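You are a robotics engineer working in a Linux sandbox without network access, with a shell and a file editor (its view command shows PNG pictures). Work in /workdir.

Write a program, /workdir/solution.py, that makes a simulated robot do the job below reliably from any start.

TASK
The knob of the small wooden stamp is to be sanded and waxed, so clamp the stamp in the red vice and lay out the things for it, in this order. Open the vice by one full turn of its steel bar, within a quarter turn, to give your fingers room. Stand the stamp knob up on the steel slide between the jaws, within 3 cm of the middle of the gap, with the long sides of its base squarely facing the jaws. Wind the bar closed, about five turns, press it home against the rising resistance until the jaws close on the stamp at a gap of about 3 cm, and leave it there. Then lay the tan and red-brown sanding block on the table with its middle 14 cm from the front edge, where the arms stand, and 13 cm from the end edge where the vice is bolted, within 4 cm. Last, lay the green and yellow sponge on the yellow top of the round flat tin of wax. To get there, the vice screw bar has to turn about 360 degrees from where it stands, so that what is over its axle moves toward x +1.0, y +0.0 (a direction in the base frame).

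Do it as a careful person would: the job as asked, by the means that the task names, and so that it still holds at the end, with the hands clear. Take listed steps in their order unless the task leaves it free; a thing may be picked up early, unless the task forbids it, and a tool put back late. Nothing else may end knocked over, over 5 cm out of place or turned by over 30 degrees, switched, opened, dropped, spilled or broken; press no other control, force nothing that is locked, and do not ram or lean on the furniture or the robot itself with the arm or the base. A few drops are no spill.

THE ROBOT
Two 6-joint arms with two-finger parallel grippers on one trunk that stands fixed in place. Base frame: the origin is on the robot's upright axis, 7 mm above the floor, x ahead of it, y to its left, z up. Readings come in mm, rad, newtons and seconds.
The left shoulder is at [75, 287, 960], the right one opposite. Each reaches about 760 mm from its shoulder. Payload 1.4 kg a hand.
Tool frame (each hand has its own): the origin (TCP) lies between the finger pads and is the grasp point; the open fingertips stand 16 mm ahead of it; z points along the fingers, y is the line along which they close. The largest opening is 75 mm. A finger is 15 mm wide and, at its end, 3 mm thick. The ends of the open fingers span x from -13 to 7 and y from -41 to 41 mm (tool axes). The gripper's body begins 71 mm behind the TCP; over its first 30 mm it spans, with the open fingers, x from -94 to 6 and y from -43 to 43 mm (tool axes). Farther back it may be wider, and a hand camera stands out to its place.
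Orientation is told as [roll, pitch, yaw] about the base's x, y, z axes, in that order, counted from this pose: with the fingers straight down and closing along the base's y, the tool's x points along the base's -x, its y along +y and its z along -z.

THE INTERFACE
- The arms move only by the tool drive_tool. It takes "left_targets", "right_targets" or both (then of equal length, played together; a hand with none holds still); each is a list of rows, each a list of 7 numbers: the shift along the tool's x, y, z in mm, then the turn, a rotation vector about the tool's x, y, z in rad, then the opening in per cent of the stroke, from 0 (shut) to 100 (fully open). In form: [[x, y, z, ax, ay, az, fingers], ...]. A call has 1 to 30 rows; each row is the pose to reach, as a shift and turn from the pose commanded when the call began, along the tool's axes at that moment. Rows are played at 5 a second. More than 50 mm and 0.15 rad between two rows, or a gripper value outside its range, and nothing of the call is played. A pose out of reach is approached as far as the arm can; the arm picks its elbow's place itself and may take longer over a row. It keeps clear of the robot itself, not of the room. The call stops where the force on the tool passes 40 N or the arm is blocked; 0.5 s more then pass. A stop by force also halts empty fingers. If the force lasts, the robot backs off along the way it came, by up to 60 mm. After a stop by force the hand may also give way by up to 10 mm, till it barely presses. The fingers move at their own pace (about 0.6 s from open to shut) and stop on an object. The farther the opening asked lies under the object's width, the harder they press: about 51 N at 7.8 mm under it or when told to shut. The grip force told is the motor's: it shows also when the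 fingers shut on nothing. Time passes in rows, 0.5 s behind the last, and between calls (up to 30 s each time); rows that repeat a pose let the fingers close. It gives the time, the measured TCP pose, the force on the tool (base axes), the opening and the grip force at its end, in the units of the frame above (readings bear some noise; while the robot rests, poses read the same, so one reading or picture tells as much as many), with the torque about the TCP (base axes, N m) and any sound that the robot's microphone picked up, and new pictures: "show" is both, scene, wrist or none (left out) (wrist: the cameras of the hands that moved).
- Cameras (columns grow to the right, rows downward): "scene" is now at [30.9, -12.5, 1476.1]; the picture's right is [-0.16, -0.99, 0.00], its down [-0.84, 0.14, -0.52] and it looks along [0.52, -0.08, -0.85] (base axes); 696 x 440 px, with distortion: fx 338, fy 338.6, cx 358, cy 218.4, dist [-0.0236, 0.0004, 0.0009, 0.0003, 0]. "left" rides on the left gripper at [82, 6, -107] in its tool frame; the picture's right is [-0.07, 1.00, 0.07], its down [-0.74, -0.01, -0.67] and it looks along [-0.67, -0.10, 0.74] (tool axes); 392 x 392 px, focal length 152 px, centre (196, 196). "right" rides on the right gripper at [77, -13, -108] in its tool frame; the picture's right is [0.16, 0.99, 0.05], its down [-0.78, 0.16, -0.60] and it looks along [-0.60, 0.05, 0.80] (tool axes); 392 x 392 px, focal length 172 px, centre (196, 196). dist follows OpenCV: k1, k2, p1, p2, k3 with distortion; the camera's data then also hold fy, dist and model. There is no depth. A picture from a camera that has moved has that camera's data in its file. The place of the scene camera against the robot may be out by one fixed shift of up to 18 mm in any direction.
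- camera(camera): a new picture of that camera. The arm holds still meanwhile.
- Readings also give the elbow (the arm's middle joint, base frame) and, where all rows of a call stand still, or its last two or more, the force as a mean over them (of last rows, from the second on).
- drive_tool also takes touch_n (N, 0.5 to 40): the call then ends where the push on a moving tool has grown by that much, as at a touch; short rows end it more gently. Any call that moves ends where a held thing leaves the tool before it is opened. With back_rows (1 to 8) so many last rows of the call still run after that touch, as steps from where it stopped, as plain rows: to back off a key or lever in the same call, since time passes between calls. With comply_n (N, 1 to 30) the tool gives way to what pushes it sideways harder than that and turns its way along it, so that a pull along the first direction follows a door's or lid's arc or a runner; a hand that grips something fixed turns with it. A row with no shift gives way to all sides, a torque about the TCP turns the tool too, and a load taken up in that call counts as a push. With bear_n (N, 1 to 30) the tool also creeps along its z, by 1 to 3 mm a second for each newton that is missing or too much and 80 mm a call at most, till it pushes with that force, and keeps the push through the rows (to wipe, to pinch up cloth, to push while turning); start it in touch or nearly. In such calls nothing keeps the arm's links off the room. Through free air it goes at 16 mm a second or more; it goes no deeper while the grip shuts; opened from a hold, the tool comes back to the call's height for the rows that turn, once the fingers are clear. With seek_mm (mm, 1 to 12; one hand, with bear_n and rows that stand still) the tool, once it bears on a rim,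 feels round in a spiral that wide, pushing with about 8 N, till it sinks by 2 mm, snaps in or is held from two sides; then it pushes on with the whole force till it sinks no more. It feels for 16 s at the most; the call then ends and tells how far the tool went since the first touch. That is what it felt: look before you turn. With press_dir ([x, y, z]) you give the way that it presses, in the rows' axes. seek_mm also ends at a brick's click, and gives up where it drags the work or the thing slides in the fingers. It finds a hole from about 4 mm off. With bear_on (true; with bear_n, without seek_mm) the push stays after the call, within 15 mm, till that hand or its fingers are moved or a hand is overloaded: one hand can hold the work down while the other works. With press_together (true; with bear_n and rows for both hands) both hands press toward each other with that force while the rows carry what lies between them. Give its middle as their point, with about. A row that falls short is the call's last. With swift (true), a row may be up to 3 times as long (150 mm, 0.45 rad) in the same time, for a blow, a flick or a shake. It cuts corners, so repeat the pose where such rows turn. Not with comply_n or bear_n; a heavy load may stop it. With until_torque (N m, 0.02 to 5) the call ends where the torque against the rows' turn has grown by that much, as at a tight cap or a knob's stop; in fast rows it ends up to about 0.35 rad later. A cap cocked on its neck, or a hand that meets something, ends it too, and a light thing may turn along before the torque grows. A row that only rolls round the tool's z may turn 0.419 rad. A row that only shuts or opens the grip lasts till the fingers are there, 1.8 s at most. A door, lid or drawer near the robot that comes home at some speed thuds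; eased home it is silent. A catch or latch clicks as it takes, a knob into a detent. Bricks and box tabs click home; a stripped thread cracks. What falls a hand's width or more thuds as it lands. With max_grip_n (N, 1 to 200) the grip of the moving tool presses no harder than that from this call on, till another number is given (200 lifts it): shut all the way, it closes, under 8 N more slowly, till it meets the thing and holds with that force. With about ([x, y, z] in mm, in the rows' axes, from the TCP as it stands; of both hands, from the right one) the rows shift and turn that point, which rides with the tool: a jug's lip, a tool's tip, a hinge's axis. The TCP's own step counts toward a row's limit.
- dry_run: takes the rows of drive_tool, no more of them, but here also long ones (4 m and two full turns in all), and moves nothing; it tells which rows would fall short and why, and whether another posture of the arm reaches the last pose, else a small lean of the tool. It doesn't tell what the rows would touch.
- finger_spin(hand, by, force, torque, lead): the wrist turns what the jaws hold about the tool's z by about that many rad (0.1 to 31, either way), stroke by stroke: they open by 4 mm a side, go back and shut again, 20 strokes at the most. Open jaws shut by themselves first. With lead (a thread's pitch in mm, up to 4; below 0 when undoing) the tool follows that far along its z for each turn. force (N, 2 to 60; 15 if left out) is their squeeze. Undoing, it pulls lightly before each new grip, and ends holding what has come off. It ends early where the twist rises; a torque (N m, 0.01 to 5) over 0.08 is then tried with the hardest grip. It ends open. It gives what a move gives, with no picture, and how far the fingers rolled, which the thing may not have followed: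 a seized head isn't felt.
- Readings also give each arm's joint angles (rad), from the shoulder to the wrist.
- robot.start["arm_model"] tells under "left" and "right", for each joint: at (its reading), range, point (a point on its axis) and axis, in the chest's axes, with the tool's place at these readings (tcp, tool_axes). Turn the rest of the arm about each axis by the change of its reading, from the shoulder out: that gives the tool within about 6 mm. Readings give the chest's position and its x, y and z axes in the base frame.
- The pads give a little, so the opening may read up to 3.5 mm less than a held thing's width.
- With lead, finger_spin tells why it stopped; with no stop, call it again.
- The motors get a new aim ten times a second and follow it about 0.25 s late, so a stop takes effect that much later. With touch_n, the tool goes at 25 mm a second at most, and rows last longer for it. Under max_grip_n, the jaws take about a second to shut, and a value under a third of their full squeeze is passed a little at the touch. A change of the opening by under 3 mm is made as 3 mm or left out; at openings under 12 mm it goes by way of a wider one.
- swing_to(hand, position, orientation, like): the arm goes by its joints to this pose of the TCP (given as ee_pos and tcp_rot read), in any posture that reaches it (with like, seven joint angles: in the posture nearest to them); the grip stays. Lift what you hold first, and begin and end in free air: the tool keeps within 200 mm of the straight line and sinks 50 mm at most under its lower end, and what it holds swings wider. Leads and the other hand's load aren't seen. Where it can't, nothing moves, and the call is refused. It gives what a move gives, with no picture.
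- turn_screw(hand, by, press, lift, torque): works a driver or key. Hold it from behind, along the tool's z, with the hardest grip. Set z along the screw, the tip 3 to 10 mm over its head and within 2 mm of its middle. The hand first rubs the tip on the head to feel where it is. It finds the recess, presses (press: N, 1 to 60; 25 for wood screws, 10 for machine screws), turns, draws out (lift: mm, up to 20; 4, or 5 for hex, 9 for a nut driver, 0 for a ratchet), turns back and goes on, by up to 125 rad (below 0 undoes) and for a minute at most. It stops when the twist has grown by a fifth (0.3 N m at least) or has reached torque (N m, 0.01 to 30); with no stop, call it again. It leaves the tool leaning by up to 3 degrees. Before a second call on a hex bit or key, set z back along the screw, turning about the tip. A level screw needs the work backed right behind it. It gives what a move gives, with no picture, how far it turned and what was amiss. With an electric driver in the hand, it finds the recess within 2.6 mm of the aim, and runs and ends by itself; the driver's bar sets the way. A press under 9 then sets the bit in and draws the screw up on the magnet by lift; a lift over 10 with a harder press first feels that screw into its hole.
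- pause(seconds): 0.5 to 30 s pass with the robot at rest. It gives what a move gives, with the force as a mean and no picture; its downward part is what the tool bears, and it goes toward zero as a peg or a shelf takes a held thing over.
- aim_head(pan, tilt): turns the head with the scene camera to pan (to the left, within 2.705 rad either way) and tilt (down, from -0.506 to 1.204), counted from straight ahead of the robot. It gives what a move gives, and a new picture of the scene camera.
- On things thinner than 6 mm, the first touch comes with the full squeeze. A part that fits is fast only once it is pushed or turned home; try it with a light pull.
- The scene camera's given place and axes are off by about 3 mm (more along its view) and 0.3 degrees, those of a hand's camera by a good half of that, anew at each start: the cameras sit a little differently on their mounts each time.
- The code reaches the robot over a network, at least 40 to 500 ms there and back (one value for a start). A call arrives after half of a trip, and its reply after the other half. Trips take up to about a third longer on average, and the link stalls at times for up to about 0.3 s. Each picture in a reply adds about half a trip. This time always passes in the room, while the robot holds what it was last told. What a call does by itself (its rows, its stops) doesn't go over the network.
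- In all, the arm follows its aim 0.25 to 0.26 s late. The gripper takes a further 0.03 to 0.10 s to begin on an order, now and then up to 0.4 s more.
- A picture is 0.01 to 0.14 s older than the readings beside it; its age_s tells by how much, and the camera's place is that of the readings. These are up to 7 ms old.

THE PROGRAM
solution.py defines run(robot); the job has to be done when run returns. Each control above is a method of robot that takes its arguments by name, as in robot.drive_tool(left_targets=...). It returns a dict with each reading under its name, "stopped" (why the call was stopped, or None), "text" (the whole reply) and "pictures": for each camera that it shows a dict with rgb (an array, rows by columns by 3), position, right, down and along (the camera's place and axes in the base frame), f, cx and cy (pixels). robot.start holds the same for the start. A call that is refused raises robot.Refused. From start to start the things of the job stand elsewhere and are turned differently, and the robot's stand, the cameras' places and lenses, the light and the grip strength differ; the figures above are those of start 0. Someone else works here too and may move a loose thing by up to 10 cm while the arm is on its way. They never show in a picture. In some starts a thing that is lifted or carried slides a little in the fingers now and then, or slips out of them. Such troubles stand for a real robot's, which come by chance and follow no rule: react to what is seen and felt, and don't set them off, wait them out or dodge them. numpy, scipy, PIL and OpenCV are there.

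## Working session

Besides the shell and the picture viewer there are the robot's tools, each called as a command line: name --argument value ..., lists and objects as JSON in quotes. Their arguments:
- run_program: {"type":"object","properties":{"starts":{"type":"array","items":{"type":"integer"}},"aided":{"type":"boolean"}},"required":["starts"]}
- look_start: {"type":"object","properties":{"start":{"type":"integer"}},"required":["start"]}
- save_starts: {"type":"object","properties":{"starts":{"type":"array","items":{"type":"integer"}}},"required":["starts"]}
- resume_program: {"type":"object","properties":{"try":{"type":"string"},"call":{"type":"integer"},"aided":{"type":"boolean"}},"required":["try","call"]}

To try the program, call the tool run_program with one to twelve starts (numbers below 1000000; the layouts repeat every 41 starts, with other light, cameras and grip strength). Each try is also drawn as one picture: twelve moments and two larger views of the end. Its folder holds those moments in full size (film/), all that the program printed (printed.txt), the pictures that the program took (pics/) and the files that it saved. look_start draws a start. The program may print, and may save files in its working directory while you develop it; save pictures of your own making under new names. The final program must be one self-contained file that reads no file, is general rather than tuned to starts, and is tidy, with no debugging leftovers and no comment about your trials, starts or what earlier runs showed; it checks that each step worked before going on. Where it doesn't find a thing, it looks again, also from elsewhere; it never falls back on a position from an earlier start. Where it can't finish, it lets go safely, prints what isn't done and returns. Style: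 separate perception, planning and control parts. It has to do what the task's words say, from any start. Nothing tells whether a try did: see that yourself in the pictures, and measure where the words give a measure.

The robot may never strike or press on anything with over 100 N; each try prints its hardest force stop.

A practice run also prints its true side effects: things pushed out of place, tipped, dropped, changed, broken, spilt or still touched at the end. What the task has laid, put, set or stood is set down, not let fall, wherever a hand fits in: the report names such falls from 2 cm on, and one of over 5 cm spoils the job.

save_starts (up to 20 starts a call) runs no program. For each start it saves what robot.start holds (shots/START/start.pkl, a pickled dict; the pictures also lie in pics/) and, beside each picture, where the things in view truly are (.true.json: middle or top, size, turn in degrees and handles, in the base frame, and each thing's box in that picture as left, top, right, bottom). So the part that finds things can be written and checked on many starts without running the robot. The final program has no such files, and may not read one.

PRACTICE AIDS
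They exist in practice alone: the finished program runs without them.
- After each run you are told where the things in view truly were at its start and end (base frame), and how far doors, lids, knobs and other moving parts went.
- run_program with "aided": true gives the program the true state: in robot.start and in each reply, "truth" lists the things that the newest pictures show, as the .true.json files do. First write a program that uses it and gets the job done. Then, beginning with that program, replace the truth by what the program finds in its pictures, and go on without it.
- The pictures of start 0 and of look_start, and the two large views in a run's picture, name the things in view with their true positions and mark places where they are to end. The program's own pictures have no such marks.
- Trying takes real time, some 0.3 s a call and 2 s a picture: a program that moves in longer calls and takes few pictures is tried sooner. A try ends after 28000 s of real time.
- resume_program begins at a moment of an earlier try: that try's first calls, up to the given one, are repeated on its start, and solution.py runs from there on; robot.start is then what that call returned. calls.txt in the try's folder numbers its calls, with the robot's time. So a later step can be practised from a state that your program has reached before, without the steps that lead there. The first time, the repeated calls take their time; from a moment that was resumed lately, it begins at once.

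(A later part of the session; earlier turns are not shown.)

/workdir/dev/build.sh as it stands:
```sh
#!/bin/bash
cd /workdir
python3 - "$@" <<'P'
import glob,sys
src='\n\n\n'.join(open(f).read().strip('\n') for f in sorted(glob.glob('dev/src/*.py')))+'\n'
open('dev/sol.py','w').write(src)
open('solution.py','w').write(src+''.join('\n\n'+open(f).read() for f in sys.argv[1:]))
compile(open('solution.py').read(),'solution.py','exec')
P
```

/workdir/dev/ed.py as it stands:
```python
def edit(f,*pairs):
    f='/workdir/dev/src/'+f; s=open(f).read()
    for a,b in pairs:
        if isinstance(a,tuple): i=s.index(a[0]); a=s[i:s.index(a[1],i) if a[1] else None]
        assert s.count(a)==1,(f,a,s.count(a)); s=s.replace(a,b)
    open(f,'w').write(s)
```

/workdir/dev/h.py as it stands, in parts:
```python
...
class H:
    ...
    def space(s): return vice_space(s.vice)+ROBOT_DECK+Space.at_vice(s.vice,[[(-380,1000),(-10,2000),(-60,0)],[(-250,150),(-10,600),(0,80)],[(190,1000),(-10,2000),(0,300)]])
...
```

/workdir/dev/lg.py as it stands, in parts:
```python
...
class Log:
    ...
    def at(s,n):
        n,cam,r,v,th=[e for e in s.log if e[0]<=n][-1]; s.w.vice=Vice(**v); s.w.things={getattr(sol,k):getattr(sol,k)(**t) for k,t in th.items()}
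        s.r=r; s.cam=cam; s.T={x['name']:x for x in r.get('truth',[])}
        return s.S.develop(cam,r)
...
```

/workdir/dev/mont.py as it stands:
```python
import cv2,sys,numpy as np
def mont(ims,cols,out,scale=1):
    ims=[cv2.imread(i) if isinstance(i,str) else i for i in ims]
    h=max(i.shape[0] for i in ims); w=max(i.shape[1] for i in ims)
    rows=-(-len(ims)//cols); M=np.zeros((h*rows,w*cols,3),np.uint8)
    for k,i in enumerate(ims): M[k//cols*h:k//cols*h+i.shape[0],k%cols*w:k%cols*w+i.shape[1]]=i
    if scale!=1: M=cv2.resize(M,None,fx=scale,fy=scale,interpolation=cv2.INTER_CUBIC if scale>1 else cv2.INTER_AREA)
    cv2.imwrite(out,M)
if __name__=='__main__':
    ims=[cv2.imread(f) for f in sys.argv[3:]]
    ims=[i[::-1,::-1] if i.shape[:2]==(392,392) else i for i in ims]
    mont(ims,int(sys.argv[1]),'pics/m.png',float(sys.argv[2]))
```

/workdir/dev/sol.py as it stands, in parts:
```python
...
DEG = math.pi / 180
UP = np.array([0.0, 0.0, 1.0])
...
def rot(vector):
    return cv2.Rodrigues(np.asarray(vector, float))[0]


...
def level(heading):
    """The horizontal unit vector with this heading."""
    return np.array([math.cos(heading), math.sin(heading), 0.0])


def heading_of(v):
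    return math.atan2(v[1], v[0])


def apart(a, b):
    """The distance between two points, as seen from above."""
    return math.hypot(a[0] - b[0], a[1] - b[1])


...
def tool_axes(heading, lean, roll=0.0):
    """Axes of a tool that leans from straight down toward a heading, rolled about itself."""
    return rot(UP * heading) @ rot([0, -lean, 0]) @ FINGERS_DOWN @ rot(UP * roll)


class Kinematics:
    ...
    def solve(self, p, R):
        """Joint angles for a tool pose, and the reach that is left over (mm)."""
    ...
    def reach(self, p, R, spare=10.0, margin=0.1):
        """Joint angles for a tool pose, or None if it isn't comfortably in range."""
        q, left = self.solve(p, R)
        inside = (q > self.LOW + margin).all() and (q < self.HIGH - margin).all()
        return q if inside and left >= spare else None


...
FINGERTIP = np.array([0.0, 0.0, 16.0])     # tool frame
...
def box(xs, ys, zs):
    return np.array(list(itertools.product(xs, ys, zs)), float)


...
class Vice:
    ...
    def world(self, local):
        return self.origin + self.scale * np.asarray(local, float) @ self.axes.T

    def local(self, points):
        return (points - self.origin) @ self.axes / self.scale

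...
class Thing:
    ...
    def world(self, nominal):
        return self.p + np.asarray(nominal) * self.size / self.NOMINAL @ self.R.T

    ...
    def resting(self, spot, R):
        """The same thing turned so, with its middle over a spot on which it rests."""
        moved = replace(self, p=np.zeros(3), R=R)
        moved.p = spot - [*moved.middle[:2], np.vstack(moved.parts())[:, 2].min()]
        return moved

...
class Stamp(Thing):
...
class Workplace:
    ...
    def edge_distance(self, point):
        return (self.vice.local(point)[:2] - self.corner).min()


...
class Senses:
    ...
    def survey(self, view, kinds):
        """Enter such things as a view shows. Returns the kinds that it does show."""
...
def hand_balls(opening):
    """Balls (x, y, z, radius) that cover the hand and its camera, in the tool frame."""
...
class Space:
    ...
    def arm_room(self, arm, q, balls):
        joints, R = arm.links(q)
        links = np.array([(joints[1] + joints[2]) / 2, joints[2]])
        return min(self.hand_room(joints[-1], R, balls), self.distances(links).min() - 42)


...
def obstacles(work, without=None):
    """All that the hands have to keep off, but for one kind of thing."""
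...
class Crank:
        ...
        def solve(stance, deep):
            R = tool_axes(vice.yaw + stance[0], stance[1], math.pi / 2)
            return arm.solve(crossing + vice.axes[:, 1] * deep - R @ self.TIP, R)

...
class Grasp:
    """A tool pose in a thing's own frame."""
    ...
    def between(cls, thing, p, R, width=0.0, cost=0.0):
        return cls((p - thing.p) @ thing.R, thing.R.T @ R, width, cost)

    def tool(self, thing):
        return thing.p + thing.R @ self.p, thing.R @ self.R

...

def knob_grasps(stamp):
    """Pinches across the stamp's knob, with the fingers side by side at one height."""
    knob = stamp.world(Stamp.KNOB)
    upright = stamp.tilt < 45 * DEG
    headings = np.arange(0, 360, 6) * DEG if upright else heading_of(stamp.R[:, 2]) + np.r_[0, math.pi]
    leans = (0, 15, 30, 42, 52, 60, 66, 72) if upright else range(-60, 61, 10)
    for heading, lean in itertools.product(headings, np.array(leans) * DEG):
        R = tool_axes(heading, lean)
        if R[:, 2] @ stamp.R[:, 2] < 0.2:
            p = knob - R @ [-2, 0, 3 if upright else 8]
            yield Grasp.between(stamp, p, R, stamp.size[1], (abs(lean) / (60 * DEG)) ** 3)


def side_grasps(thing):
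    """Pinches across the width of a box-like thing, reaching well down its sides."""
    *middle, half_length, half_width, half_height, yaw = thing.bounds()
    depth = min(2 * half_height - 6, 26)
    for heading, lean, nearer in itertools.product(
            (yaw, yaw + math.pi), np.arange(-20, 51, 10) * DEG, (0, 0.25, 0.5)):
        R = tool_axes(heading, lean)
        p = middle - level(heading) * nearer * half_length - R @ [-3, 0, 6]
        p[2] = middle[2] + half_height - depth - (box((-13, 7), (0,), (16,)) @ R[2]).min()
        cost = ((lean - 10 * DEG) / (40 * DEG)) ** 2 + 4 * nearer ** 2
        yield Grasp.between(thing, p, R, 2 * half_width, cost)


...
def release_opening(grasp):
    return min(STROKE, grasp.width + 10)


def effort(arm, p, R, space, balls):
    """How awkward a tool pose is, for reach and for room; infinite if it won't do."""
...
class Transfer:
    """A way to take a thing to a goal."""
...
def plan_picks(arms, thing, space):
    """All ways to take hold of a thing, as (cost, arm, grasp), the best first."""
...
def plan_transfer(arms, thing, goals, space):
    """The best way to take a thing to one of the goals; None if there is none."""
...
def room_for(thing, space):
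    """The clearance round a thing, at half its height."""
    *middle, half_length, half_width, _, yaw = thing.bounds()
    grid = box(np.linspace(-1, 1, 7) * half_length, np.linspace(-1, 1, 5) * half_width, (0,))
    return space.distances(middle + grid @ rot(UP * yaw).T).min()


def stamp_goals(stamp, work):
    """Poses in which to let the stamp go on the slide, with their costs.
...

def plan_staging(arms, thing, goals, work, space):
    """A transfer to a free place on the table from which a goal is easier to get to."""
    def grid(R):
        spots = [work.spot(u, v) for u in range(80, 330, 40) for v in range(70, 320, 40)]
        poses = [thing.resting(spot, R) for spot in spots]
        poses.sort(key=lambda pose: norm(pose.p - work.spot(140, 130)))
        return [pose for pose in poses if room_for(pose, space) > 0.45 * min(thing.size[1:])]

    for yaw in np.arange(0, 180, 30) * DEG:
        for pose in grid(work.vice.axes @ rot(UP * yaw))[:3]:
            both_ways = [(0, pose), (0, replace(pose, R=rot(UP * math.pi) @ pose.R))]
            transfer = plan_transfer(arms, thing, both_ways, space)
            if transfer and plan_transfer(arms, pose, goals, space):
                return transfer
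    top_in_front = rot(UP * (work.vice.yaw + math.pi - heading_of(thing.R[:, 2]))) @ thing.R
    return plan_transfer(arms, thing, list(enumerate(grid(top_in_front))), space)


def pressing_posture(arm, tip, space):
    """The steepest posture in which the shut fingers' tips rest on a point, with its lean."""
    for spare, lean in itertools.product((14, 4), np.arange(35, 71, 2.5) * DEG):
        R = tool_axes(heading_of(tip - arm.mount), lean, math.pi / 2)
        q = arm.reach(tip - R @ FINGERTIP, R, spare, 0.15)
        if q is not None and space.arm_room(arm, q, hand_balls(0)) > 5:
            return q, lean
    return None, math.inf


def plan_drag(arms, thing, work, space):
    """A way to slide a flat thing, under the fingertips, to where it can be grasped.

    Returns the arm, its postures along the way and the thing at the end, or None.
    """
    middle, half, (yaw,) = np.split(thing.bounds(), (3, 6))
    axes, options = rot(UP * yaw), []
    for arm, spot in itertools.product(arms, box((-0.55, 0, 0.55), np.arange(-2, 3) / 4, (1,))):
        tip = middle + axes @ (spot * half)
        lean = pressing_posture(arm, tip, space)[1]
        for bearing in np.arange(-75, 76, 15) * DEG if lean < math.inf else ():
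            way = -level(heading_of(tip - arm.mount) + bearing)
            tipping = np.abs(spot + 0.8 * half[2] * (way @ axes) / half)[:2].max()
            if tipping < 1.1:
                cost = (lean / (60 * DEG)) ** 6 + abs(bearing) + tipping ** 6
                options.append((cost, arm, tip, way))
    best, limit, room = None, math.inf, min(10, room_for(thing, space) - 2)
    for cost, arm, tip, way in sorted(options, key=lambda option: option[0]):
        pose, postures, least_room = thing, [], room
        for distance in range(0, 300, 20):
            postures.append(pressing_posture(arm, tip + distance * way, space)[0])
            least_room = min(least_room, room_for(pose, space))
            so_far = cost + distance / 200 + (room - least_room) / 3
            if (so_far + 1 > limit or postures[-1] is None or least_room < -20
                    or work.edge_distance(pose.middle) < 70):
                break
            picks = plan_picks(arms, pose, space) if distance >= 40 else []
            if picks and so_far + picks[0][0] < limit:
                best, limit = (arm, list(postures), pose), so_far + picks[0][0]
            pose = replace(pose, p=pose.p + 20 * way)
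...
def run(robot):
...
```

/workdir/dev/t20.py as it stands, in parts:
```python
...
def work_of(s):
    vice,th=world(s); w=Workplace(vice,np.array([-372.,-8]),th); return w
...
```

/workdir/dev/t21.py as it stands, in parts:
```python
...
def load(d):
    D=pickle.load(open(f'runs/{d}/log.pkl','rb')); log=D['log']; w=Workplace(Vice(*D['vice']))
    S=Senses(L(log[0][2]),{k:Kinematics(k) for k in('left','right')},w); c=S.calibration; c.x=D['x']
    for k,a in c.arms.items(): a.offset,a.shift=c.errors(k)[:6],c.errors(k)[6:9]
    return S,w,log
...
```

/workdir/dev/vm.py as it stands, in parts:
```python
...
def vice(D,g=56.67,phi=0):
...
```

```bash
cd /workdir && cat dev/t20.py dev/t32.py dev/t13.py dev/ed.py; cat dev/src/70_arm.py
```

```text
from t13 import *
import sys
np.set_printoptions(precision=0)
def work_of(s):
    vice,th=world(s); w=Workplace(vice,np.array([-372.,-8]),th); return w
arms=[Kinematics('left'),Kinematics('right')]
def solve(w,K,goals):
    th=w.things[K]; sp=obstacles(w,K); o=''; t0=time.time()
    for i in range(4):
        G=goals(th,sp); t=plan_transfer(arms,th,G,sp)
        if t: o+='%s%.1f'%(t.arm.side[0].upper(),t.cost); w.things[K]=t.goal; break
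        if plan_picks(arms,th,sp):
            t=plan_staging(arms,th,G,w,sp)
            if not t: o+='NOSTAGE'; break
            o+='stage(%s) '%t.arm.side[0]; th=t.goal
        else:
            d=plan_drag(arms,th,w,sp)
            if not d: o+='NODRAG'; break
            o+='drag(%s %.0f %.0f) '%(d[0].side[0],norm(d[2].p-th.p),wrap(d[2].yaw-th.yaw)/DEG); th=d[2]
    dt=time.time()-t0
    return o+(' %.0fs'%dt if dt>2 else '')
if __name__=='__main__':
  rng=np.random.default_rng(int(sys.argv[1]))
  for s in range(41):
    w=work_of(s); o=[]
    if Tin not in w.things: continue
    for K,g in ((Stamp,lambda t,sp:stamp_goals(t,w)),(Block,lambda t,sp:goals_around(t,w.spot(140,130),(12,24),sp)),(Sponge,lambda t,sp:goals_around(t,w.things[Tin].world([0,0,24]),(),sp))):
        if int(sys.argv[1]):
            for k in range(100):
                t=w.things[K]; R=rot(UP*rng.uniform(-.5,.5))@t.R
                if K is Stamp and len(sys.argv)>2: R=rot(UP*rng.uniform(-3.2,3.2))@K.TOPPLED[rng.integers(2)]
                t=t.resting(t.p+level(rng.uniform(0,7))*rng.uniform(50,100),R)
                if room_for(t,obstacles(w,K))>10 and w.edge_distance(t.p)>40: w.things[K]=t; break
        o.append(solve(w,K,g))
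    print(s,' | '.join(o))
from lg import *
def plot(w,extra=(),arms=()):
    im=np.full((800,800,3),255,np.uint8); v=w.vice
    def px(p): l=v.local(np.r_[p[:2],0]); return (int(650-l[1]),int(330-l[0]))
    for b,c in [(b,(0,0,0)) for b in obstacles(w).boxes]+[(t.bounds(),(0,0,255)) for t in extra]:
        P=[px(b[:3]+rot(UP*b[6])@(b[3:6]*[x,y,0])) for x,y in((1,1),(1,-1),(-1,-1),(-1,1))]; cv2.polylines(im,[np.int32(P)],True,c if b[5]<50 else (200,0,0))
    for a in arms: cv2.circle(im,px(a.mount),8,(0,128,0),-1)
    return im
if __name__=='__main__':
    g=Log(sys.argv[1]); v=g.at(int(sys.argv[2])); g.S.survey(v,[Block]); A=list(g.S.calibration.arms.values())
    b=g.w.things[Block]; sp=obstacles(g.w,Block); print(room_for(b,sp),len(plan_picks(A,b,sp)),[pressing_posture(a,b.top,sp)[1] for a in A]); d=plan_drag(A,b,g.w,sp)
    mont([cv2.resize(plot(g.w,[b]+([d[2]] if d else []),A),(440,440),interpolation=cv2.INTER_AREA),np.ascontiguousarray(v.rgb[:,128:568,::-1].astype(np.uint8))],2,'pics/m.png',1.2)
from sol import *
from tab import truth
from vm import true_frame
import time
np.set_printoptions(suppress=True,precision=1,linewidth=200)
def things_of(T):
    out={}
    for n,K in (('grade stamp',Stamp),('sanding block',Block),('tin of table wax',Tin),('moisture meter',Block)):
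        t=T.get(n)
        if t: out[K if n[0]!='m' else 'meter']=K(np.array([*t['centre'][:2],t['foot_top_z'][0]]),rot(UP*t['yaw']*DEG),np.array(t['size'])*([102/96,102/96,24/21] if K is Tin else 1))
    t=T.get('scouring sponge')
    if t:
        c=np.array(t['corners']); a,b=(c[0]-c[3])[:2],(c[1]-c[0])[:2]
        if norm(a)<norm(b): a,b=b,a
        out[Sponge]=Sponge(np.array([*t['centre'][:2],2*t['centre'][2]-t['top_z']-2]),rot(UP*heading_of(a)),np.array([norm(a)+5,norm(b)+5,2*(t['top_z']-t['centre'][2])+2]))
    return out
def world(s):
    o,R,sc=true_frame(s); vice=Vice(o,heading_of(R[:,0]),sc,62.7); return vice,things_of(truth(s%41))
if __name__=='__main__':
  arms=[Kinematics('left'),Kinematics('right')]
  for s in range(41):
    vice,th=world(s); sp=vice_space(vice)+ROBOT_DECK+Space.at_vice(vice,[[(-380,1000),(-8,2000),(-60,0)]])+space_of([t for k,t in th.items() if k!=Stamp])
    t0=time.time(); t=plan_transfer(arms,th[Stamp],stamp_goals(th[Stamp],vice),sp)
    print(s,'%.1fs'%(time.time()-t0),t and (t.arm.side,round(t.cost,1),round(math.acos(-t.grasp.R[2,2])/DEG),round(t.goal.tilt/DEG),[round(t.arm.solve(*t.grasp.tool(x))[1]) for x in (th[Stamp],t.goal)]),th[Sponge].size/vice.scale,th[Stamp].size/vice.scale,th[Block].size/vice.scale)
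def edit(f,*pairs):
    f='/workdir/dev/src/'+f; s=open(f).read()
    for a,b in pairs:
        if isinstance(a,tuple): i=s.index(a[0]); a=s[i:s.index(a[1],i) if a[1] else None]
        assert s.count(a)==1,(f,a,s.count(a)); s=s.replace(a,b)
    open(f,'w').write(s)
# ======================================================================================
# Control: one arm
# ======================================================================================

class Link:
    """The robot, and the newest of all that it has replied."""

    def __init__(self, robot):
        self.robot, self.reply = robot, robot.start

    def call(self, control, **arguments):
        self.reply = {**self.reply, **getattr(self.robot, control)(**arguments)}
        return self.reply


class Arm:
    """Drives a soft arm: keeps track of what it was told, and corrects by what it reads."""

    STIFFNESS = np.array([80, 80, 80, 10, 10, 10]) * 1e3    # N mm / rad
    SHOULDER_LAG = 0.014        # how far friction holds the shoulder behind its aim

    def __init__(self, link, side):
        self.link, self.side = link, side
        self.model, self.motors = Kinematics(side), Kinematics(side)
        self.opening = STROKE
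        self.aim = self.q

    @property
    def q(self):
        return self.model.angles(self.link.reply)

    @property
    def pose(self):
        return self.model.pose(self.q)

    @property
    def width(self):
        return self.link.reply[self.side + "_gripper_width"]

    def resync(self, q):
        """Command a near posture outright, as rows count from a command that can't be read."""
        p, R = self.motors.pose(q)
        turn = Rotation.from_matrix(R @ FINGERS_DOWN).as_euler("xyz")
        self.aim = q
        with suppress(self.link.robot.Refused):
            self.link.call("swing_to", hand=self.side, position=p.tolist(),
                           orientation=turn.tolist(),
                           like=list(self.link.reply[self.side + "_joint angles"]))

    def play(self, postures, step=35.0, **options):
        """Pass through postures, `step` mm a row. False if the robot stopped short."""
        path, last = [], self.aim
        for q in postures:
            q = np.clip(q, self.model.LOW + 0.01, self.model.HIGH - 0.01)
            fine = [self.motors.pose(x) for x in np.linspace(last, q, 6)]
            rows = 5 * max(max(norm(b[0] - a[0]) / step, norm(rotvec(a[1].T @ b[1])) / 0.125)
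                           for a, b in zip(fine, fine[1:]))
            path += list(np.linspace(last, q, int(rows) + 2)[1:])
            last = q
        while path:
            (p0, R0), leg, path = self.motors.pose(self.aim), path[:30], path[30:]
            rows = [np.r_[(p - p0) @ R0, rotvec(R0.T @ R), 100 * self.opening / STROKE].tolist()
                    for p, R in map(self.motors.pose, leg)]
            reply = self.link.call("drive_tool", **{self.side + "_targets": rows}, **options)
            short = re.search(r"as far as the arm can: rows? (\d+)", reply["text"])
            if reply["stopped"] or short:
                self.resync(self.q if reply["stopped"] else [self.aim, *leg][int(short[1]) - 1])
                return False
            self.aim = leg[-1]
        return True

    def grip(self, opening, force=200.0):
        self.opening = float(np.clip(opening, 0, STROKE))
        self.play([self.aim] * 5, max_grip_n=force)

    def travel(self, goal, space):
        """Take the empty hand to a posture by a free way."""
        for _ in range(3):
            if self.play(plan_route(self.model, self.aim, goal, space, hand_balls(self.opening))):
                return
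            if np.abs(self.aim - goal).max() < 0.15:
                return
            self.play([shifted(self.model, self.aim, 50 * UP)], step=15)
        raise Failure(f"the {self.side} arm is held up on its way")

    def nudge(self, goal, step=12.0):
        """Aim past a near posture by as much as the arm will trail its aim."""
        lead = np.clip(self.aim - self.q, -0.04, 0.04)
        if abs(goal[1] - self.q[1]) > 0.003:
            sense = np.sign(goal[1] - self.q[1])
            lead[1] = sense * max(sense * lead[1], self.SHOULDER_LAG)
        return self.play([goal + lead], step)

    def trim(self, goal):
        """Take out a small error of the tool's pose, sparing the shoulder, which sticks."""
        p1, R1 = self.model.pose(goal)

        def error(q):
            p, R = self.model.pose(q)
            return np.r_[p - p1, 60 * rotvec(R @ R1.T)]

        J = np.array([(error(self.q + d) - error(self.q)) * 1e4 for d in np.eye(6) * 1e-4])
        damping = np.diag([20, 600, 80, 20, 20, 10]) ** 2
        self.play([self.aim - np.linalg.solve(J @ J.T + damping, J @ error(self.q))], step=12)

    def settle(self, goal, tolerance=2.0, tries=3):
        """Come to a near posture by short steps. Returns how far the tool is left from it."""
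        def miss(q):
            return norm(self.pose[0] - self.model.pose(q)[0])

        if miss(goal) > 4 or np.abs(goal - self.q)[3:].max() > 0.04:
            for q in np.linspace(self.q, goal, int(miss(goal) / 20) + 2)[1:]:
                self.nudge(q)
        for _ in range(tries):
            if not tolerance < miss(goal) < 15:
                break
            self.trim(goal)
        return miss(goal)

    def give(self, q):
        """How far each joint yields to a newton at the fingertips, along each axis."""
        def tip(x):
            p, R = self.model.pose(x)
            return p + R @ FINGERTIP

        levers = np.array([(tip(q + d) - tip(q)) * 1e4 for d in np.eye(6) * 1e-4])
        return levers / self.STIFFNESS[:, None]

    def push(self):
        """The force of the fingertips, reckoned from how far the arm trails its aim."""
        return np.linalg.lstsq(self.give(self.q), self.aim - self.q, rcond=None)[0]

    def bear(self, postures, force):
        """Pass through postures in which the fingertips touch, pushing with a force."""
        return self.play([q + self.give(q) @ force for q in postures], step=10)
```

```bash
cd /workdir && cat > dev/t33.py <<'E'
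from lg import *
g=Log('022_start154'); v=g.at(449); g.S.survey(v,[Block]); A=list(g.S.calibration.arms.values())
b=g.w.things[Block]; sp=obstacles(g.w,Block)
import pickle; pickle.dump((g.w,A),open('dev/w154.pkl','wb'))
print(b.p,b.size)
for arm in A:
  tip=b.top
  print(arm.side, apart(tip,arm.mount))
  for roll in (90,45,0,-45,-90):
   for dh in (0,-15,15):
    o=[]
    for lean in range(30,76,5):
        R=tool_axes(heading_of(tip-arm.mount)+dh*DEG,lean*DEG,roll*DEG)
        q,sp_=arm.solve(tip-R@FINGERTIP,R)
        m=min((q-arm.LOW).min(),(arm.HIGH-q).min())
        o.append('%4.0f/%3.0f%s'%(sp_,sp.arm_room(arm,q,hand_balls(0)),'!' if m<.15 else ' '))
    print(roll,dh,' '.join(o))
E
python3 dev/t33.py
```

```text
[ 610.3 -365.5  758.3] [103.1  60.5  29.1]
left 863.5892626322044
90 0 -203/ -7! -183/  5! -165/ 11! -148/ 17! -133/ 19! -120/ 14! -109/  8! -101/  2!  -95/ -3!  -91/ -3!
90 -15 -195/ -6! -175/  7! -157/ 13! -141/ 21! -126/ 19! -113/ 13! -102/  7!  -94/  1!  -88/ -5!  -85/-11!
90 15 -221/ -8! -202/ -4! -185/  7! -168/ 10! -154/ 15! -141/ 14! -130/  9! -122/  3! -116/ -2! -113/ -8!
45 0 -230/ -9! -209/ -6! -189/ -4! -170/  6! -153/ 14! -137/ 12! -123/ 12! -111/ 12! -101/  4!  -94/ -5!
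45 -15 -225/-15! -204/ -7! -185/ -1! -166/  7! -149/ 15! -133/ 20! -119/ 17! -108/ 11!  -98/  4!  -91/ -5!
45 15 -243/ -6! -223/ -3! -203/ -2! -185/ -0! -168/  7! -153/  9! -139/  1! -127/ -1! -118/ -1! -111/ -3!
0 0 -241/-16! -220/-13! -199/-10! -179/  5! -161/ -4! -144/-22! -128/-32! -115/-34! -104/-24!  -95/-30!
0 -15 -245/-17! -224/-16! -203/-11! -184/  1! -166/ -2! -149/-12! -135/ -9! -122/-10! -111/-20! -102/-30!
0 15 -245/-17! -224/-14! -203/-11! -184/ -0! -166/ -6! -149/-22! -135/-32! -122/-34! -111/-24! -102/-30!
-45 0 -230/-15! -209/-13! -189/ -4! -170/  6! -153/ 12! -137/  4! -123/ -4! -111/-10! -101/-12!  -94/-13!
-45 -15 -243/-16! -223/-16! -203/-10! -185/  0! -168/  7! -153/  0! -139/ -8! -127/-17! -118/-26! -111/-35!
-45 15 -225/-14! -204/-12! -185/ -0! -166/  7! -149/ 15! -133/ 20! -119/ 17! -108/ 11!  -98/  4!  -91/ -5!
-90 0 -203/ -8! -183/  3! -165/ 10! -148/ 17! -133/ 19! -120/ 14! -109/  8! -101/  2!  -95/ -3!  -91/ -3!
-90 -15 -221/-17! -202/ -6! -185/  2! -168/ 10! -154/ 15! -141/ 15! -130/ 10! -122/  6! -116/  2! -113/ -1!
-90 15 -195/ -6! -175/  7! -157/ 12! -141/ 22! -126/ 19! -113/ 13! -102/  7!  -94/  4!  -88/ -1!  -85/ -1!
right 554.1978493027019
90 0  105/ -2   125/ -6   144/-11   160/-17   175/-25   188/-34   198/-42   204/-41   207/-39   207/-33 
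90 -15  114/ -1   134/ -6   152/-11   169/-17   184/-16   196/-17   206/-18   212/-18   215/-23   214/-20 
90 15   86/  6   105/ -1   122/ -9   138/-17   152/-25   164/-33   174/-36   180/-45   184/-35   184/-43 
45 0   77/ 22    99/ 15   119/  8   139/  2   157/ -2   173/ -4   186/ -6   197/-13   205/-21   210/-27 
45 -15   83/ 26   104/ 26   124/ 20   143/ 15   161/  9   177/  2   190/ -4   201/ -9   208/-10   213/-17 
45 15   64/ 17    85/ 10   104/  2   122/ -6   140/-13   155/-17   168/-19   179/-21   186/-22   191/-29 
0 0   66/ 26    88/ 26   110/ 25   130/ 20   149/  8   166/ -3   182/-12   194/-15   204/-28   210/-41 
0 -15   63/ 26    84/ 26   105/ 25   125/ 25   143/ 22   160/ 11   174/ -2   187/-15   196/-28   203/-41 
0 15   63/  8    84/  4   105/  4   125/  7   143/  7   160/ -6   174/-19   187/-29   196/-28   203/-41 
-45 0   77/ 13    99/  3   119/ -8   139/-14   157/-11   173/ -9   186/ -8   197/-10   205/-22   209/-27 
-45 -15   64/ 18    85/ 14   104/ 12   122/ 14   139/ 17   155/ 14   168/  2   179/-10   186/-22   191/-26 
-45 15   83/  6   104/  1   124/ -8   143/-19   161/-31   177/-43   190/-42   201/-42   208/-39   213/-27 
-90 0  105/ 28   125/ 22   143/ 16   160/ 11   175/  7   188/  4   198/ -4   204/-14   207/-24   207/-34 
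-90 -15   86/ 28   104/ 28   122/ 26   138/ 22   152/ 14   164/  6   174/ -2   180/ -7   184/ -5   184/ -2 
-90 15  114/ 22   134/ 15   152/  9   169/  6   184/  1   196/ -4   206/ -8   212/-14   215/-24   214/-34 
```

```bash
cd /workdir && cat > /tmp/e.py <<'E'
import sys; sys.path.insert(0,'/workdir/dev')
from ed import edit
edit('54_grasps.py',
(('def knob_grasps','def side_grasps'),'''def knob_grasps(stamp):
    """Pinches across the stamp's knob, with the fingers side by side at one height."""
    if stamp.tilt < 45 * DEG:
        headings, leans = np.arange(0, 360, 6) * DEG, (0, 15, 30, 42, 52, 60, 66, 72)
        on_pads = (-2, 0, 3)
    else:
        headings, leans = heading_of(stamp.R[:, 2]) + np.r_[0, math.pi], range(-49, 50, 7)
        on_pads = (-4, 0, 9)
    for heading, lean in itertools.product(headings, np.array(leans) * DEG):
        R = tool_axes(heading, lean)
        p = stamp.world(Stamp.KNOB) - R @ on_pads
        if R[:, 2] @ stamp.R[:, 2] < 0.5:
            yield Grasp.between(stamp, p, R, stamp.size[1], (abs(lean) / (60 * DEG)) ** 3)


'''),
(('def plan_staging','def plan_drag'),'''def plan_staging(arms, thing, goals, work, space):
    """A transfer to a free place on the table from which a goal is easier to get to.

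    A toppled stamp is stood up there, or else turned so that it can be stood up next.
    """
    picks = plan_picks(arms, thing, space)[:24]
    spots = [work.spot(u, v) for u in range(70, 330, 45) for v in range(70, 420, 55)]

    def transfers(R):
        for spot, turn in itertools.product(spots, np.arange(0, 360, 20) * DEG):
            pose = thing.resting(spot, rot(UP * turn) @ R)
            if room_for(pose, space) > 25:
                costs = [cost + effort(arm, *grasp.tool(pose), space, balls)
                         for cost, arm, grasp in picks]
                if min(costs) < math.inf:
                    yield Transfer(*picks[np.argmin(costs)][1:], pose, min(costs))

    def best(R, onward_cost):
        options = sorted(transfers(R), key=lambda transfer: transfer.cost)
        options = options[:15] + options[15::1 + len(options) // 15]
        costs = [transfer.cost + onward_cost(transfer.goal) for transfer in options]
        return options[np.argmin(costs)] if min(costs, default=math.inf) < math.inf else None

    def to_goal(pose):
        onward = plan_transfer(arms, pose, goals, space)
        return onward.cost if onward else math.inf

    def from_top(pose):
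        return min((cost for cost, _, grasp in plan_picks(arms, pose, space)
                    if grasp.R[2, 2] < -0.55), default=math.inf)

    if not picks:
        return None
    balls = hand_balls(release_opening(picks[0][2]))
    if isinstance(thing, Stamp) and thing.tilt > 45 * DEG:
        return best(np.eye(3), to_goal) or best(thing.R, from_top)
    return best(thing.R, to_goal)


def pressing_posture(arm, tip, turn, roll, space):
    """The steepest posture in which the shut fingers' tips rest on a point, with its lean."""
    for spare, lean in itertools.product((14, 4), np.arange(35, 71, 2.5) * DEG):
        R = tool_axes(heading_of(tip - arm.mount) + turn, lean, roll)
        q = arm.reach(tip - R @ FINGERTIP, R, spare, 0.15)
        if q is not None and space.arm_room(arm, q, hand_balls(0)) > 5:
            return q, lean
    return None, math.inf


'''),
(('    for arm, spot in itertools.product(arms, box((-0.55','            least_room = min('),'''    spots = box((-0.55, 0, 0.55), np.arange(-2, 3) / 4, (1,))
    stances = itertools.product((0, -15 * DEG, 15 * DEG), (math.pi / 2, -math.pi / 2))
    for arm, spot, stance in itertools.product(arms, spots, stances):
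        tip = middle + axes @ (spot * half)
        lean = pressing_posture(arm, tip, *stance, space)[1]
        for bearing in np.arange(-75, 76, 15) * DEG if lean < math.inf else ():
            way = -level(heading_of(tip - arm.mount) + bearing)
            tipping = np.abs(spot + 0.8 * half[2] * (way @ axes) / half)[:2].max()
            if tipping < 1.1:
                cost = (lean / (60 * DEG)) ** 6 + abs(bearing) + tipping ** 6 + 4 * abs(stance[0])
                options.append((cost, arm, tip, stance, way))
    best, limit, room = None, math.inf, min(10, room_for(thing, space) - 2)
    for cost, arm, tip, stance, way in sorted(options, key=lambda option: option[0]):
        pose, postures, least_room = thing, [], room
        for distance in range(0, 300, 20):
            postures.append(pressing_posture(arm, tip + distance * way, *stance, space)[0])
'''))
E
python3 /tmp/e.py && dev/build.sh && sed -i 's/\[pressing_posture(a,b.top,sp)\[1\] for a in A\]/0/' dev/t32.py && python3 - <<'E'
import sys; sys.path.insert(0,'/workdir/dev')
from sol import *
import pickle,time
w,A=pickle.load(open('dev/w154.pkl','rb')); b=w.things[Block]; t=time.time(); d=plan_drag(A,b,w,obstacles(w,Block)); print(time.time()-t,d[0].side,d[2].p-b.p,np.round(d[1],2))
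E
nproc; (python3 dev/t20.py 1 t > /tmp/a1.txt & python3 dev/t20.py 2 t > /tmp/a2.txt & wait); cat /tmp/a1.txt; grep -c NO /tmp/a2.txt; grep NO /tmp/a2.txt
```

```text
2.635493516921997 right [-48.03667368  35.9510498    0.        ] [[-0.02  0.82  1.6   0.12 -0.07 -1.43]
 [-0.    0.76  1.7   0.07 -0.08 -1.43]
 [ 0.02  0.72  1.8   0.03 -0.08 -1.42]
 [ 0.05  0.67  1.89 -0.01 -0.08 -1.42]]
2
Still running in the background as job /tmp/bash_jobs.1000/9648a6e831db (pid 6169).
```

```bash
cd /workdir && kill -- -$(cat /tmp/bash_jobs.1000/9648a6e831db/pid); cat > dev/t34.py <<'E'
from t20 import *
import cProfile
rng=np.random.default_rng(int(sys.argv[1]))
def one(s):
    w=work_of(s); K=Stamp
    for k in range(100):
        t=w.things[K]; f=int(rng.random()<.25); R=rot(UP*rng.uniform(-3.2,3.2))@K.TOPPLED[f]
        t=t.resting(t.p+level(rng.uniform(0,7))*rng.uniform(20,100),R)
        if room_for(t,obstacles(w,K))>10 and w.edge_distance(t.p)>40: w.things[K]=t; break
    print(s,f,w.vice.local(t.p),round(heading_of(t.R[:,2])/DEG),solve(w,K,lambda t,sp:stamp_goals(t,w)),flush=True)
if sys.argv[2]=='p': cProfile.run('one(0)',sort='cumtime')
else:
    for s in eval(sys.argv[2]): one(s)
E
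timeout 500 python3 dev/t34.py 1 p | head -30
```

```text
0 0 [-224.  158.   14.] 16 NOSTAGE
         378113 function calls (378110 primitive calls) in 0.588 seconds

   Ordered by: cumulative time

   ncalls  tottime  percall  cumtime  percall filename:lineno(function)
        1    0.000    0.000    0.588    0.588 {built-in method builtins.exec}
        1    0.000    0.000    0.588    0.588 <string>:1(<module>)
        1    0.000    0.000    0.588    0.588 t34.py:4(one)
        1    0.000    0.000    0.581    0.581 t20.py:7(solve)
        1    0.000    0.000    0.567    0.567 sol.py:1448(plan_staging)
        6    0.000    0.000    0.563    0.094 {built-in method builtins.sorted}
        2    0.000    0.000    0.563    0.281 sol.py:1465(best)
        2    0.012    0.006    0.563    0.281 sol.py:1456(transfers)
     1516    0.022    0.000    0.366    0.000 sol.py:1401(room_for)
     1536    0.018    0.000    0.154    0.000 sol.py:287(bounds)
     1616    0.049    0.000    0.129    0.000 sol.py:1049(distances)
     2930    0.007    0.000    0.092    0.000 sol.py:1348(effort)
    20122    0.091    0.000    0.091    0.000 {method 'reduce' of 'numpy.ufunc' objects}
     1516    0.011    0.000    0.084    0.000 sol.py:281(resting)
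     3047    0.005    0.000    0.080    0.000 sol.py:278(parts)
    12238    0.074    0.000    0.076    0.000 sol.py:275(world)
     2930    0.046    0.000    0.065    0.000 sol.py:107(solve)
     5037    0.005    0.000    0.044    0.000 sol.py:37(rot)
     3152    0.002    0.000    0.042    0.000 {method 'max' of 'numpy.ndarray' objects}
     3152    0.001    0.000    0.040    0.000 _methods.py:41(_amax)
     5037    0.038    0.000    0.038    0.000 {Rodrigues}
     3032    0.024    0.000    0.035    0.000 function_base.py:26(linspace)
    12145    0.005    0.000    0.032    0.000 {method 'min' of 'numpy.ndarray' objects}
     1539    0.019    0.000    0.027    0.000 _index_tricks_impl.py:344(__getitem__)bash: kill: (-6169) - No such process
```

```bash
cd /workdir && cat /tmp/a1.txt | cut -c1-110 | head -41
```

```text
0 stage(l) R2.4 4s | drag(l 60 0) L2.7 3s | L2.1
1 drag(r 120 0) stage(r) R4.7 15s | L3.6 | L2.0
2 stage(r) R2.0 10s | L3.1 | L2.5
3 stage(r) R1.5 8s | L3.5 | L2.1
4 stage(r) R0.7 | R2.7 | R2.6
5 stage(l) L2.3 8s | drag(l 240 0) L2.5 16s | L1.9
6 drag(r 60 0) stage(l) R1.8 8s | drag(l 140 0) L2.6 5s | L2.0
7 stage(r) R3.7 10s | drag(l 100 0) L2.3 5s | L1.9
8 L9.9 | drag(l 100 0) L2.4 5s | L4.0
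9 drag(l 60 0) stage(l) stage(r) R3.8 8s | drag(l 80 0) L2.6 4s | L2.9
10 stage(l) R2.2 7s | L5.7 | L2.4
12 stage(l) R5.1 4s | drag(l 280 0) L2.7 46s | L3.0
13 stage(l) R4.1 11s | L5.5 | L2.2
14 NOSTAGE | drag(l 100 0) L2.4 4s | L2.2
15 stage(r) R2.0 11s | L4.2 | L2.2
16 stage(r) R4.6 12s | drag(l 280 0) L3.8 31s | L1.7
17 stage(l) R3.7 12s | L3.7 | L3.8
18 stage(l) R5.9 11s | drag(l 260 0) L2.8 31s | L2.0
19 stage(l) R4.3 9s | drag(l 280 0) R2.1 43s | drag(l 80 0) L2.3 3s
20 NOSTAGE | R2.1 | drag(r 60 0) R2.7 6s
21 stage(l) R5.0 10s | drag(l 180 0) L2.4 18s | L2.2
22 stage(l) R5.3 | L4.5 | L2.6
23 drag(r 60 0) stage(l) stage(l) R3.6 11s | L3.8 | L2.5
24 drag(r 40 0) L9.7 | L3.2 | L1.9
25 stage(r) R4.8 9s | L5.6 | L2.2
26 stage(r) stage(r) R2.2 9s | L2.8 | L2.6
27 drag(l 40 0) stage(l) R6.1 10s | drag(l 200 0) R2.9 36s | L1.9
28 drag(l 60 0) stage(l) stage(l) R5.8 13s | drag(l 180 0) L2.4 3s | L2.1
29 stage(l) L2.3 7s | L2.4 | L2.3
30 stage(r) R1.8 8s | R3.3 | L2.5
31 stage(r) R7.1 | drag(r 140 0) R2.5 4s | L2.1
32 stage(l) R3.9 11s | L6.7 | L1.6
33 stage(r) R1.4 8s | L3.0 | L2.1
34 stage(r) R2.2 9s | L3.1 | L2.3
35 stage(r) R3.4 9s | drag(l 200 0) L2.4 19s | L2.2
36 stage(l) R6.3 11s | drag(l 280 0) L2.4 29s | L2.5
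37 stage(r) R0.6 3s | R2.3 | R2.4
38 drag(l 40 0) stage(l) R6.6 | L3.5 | L2.0
39 stage(l) R0.7 4s | drag(l 200 0) R2.4 25s | L2.7
40 NOSTAGE | drag(l 140 0) L2.2 2s | L1.5
```

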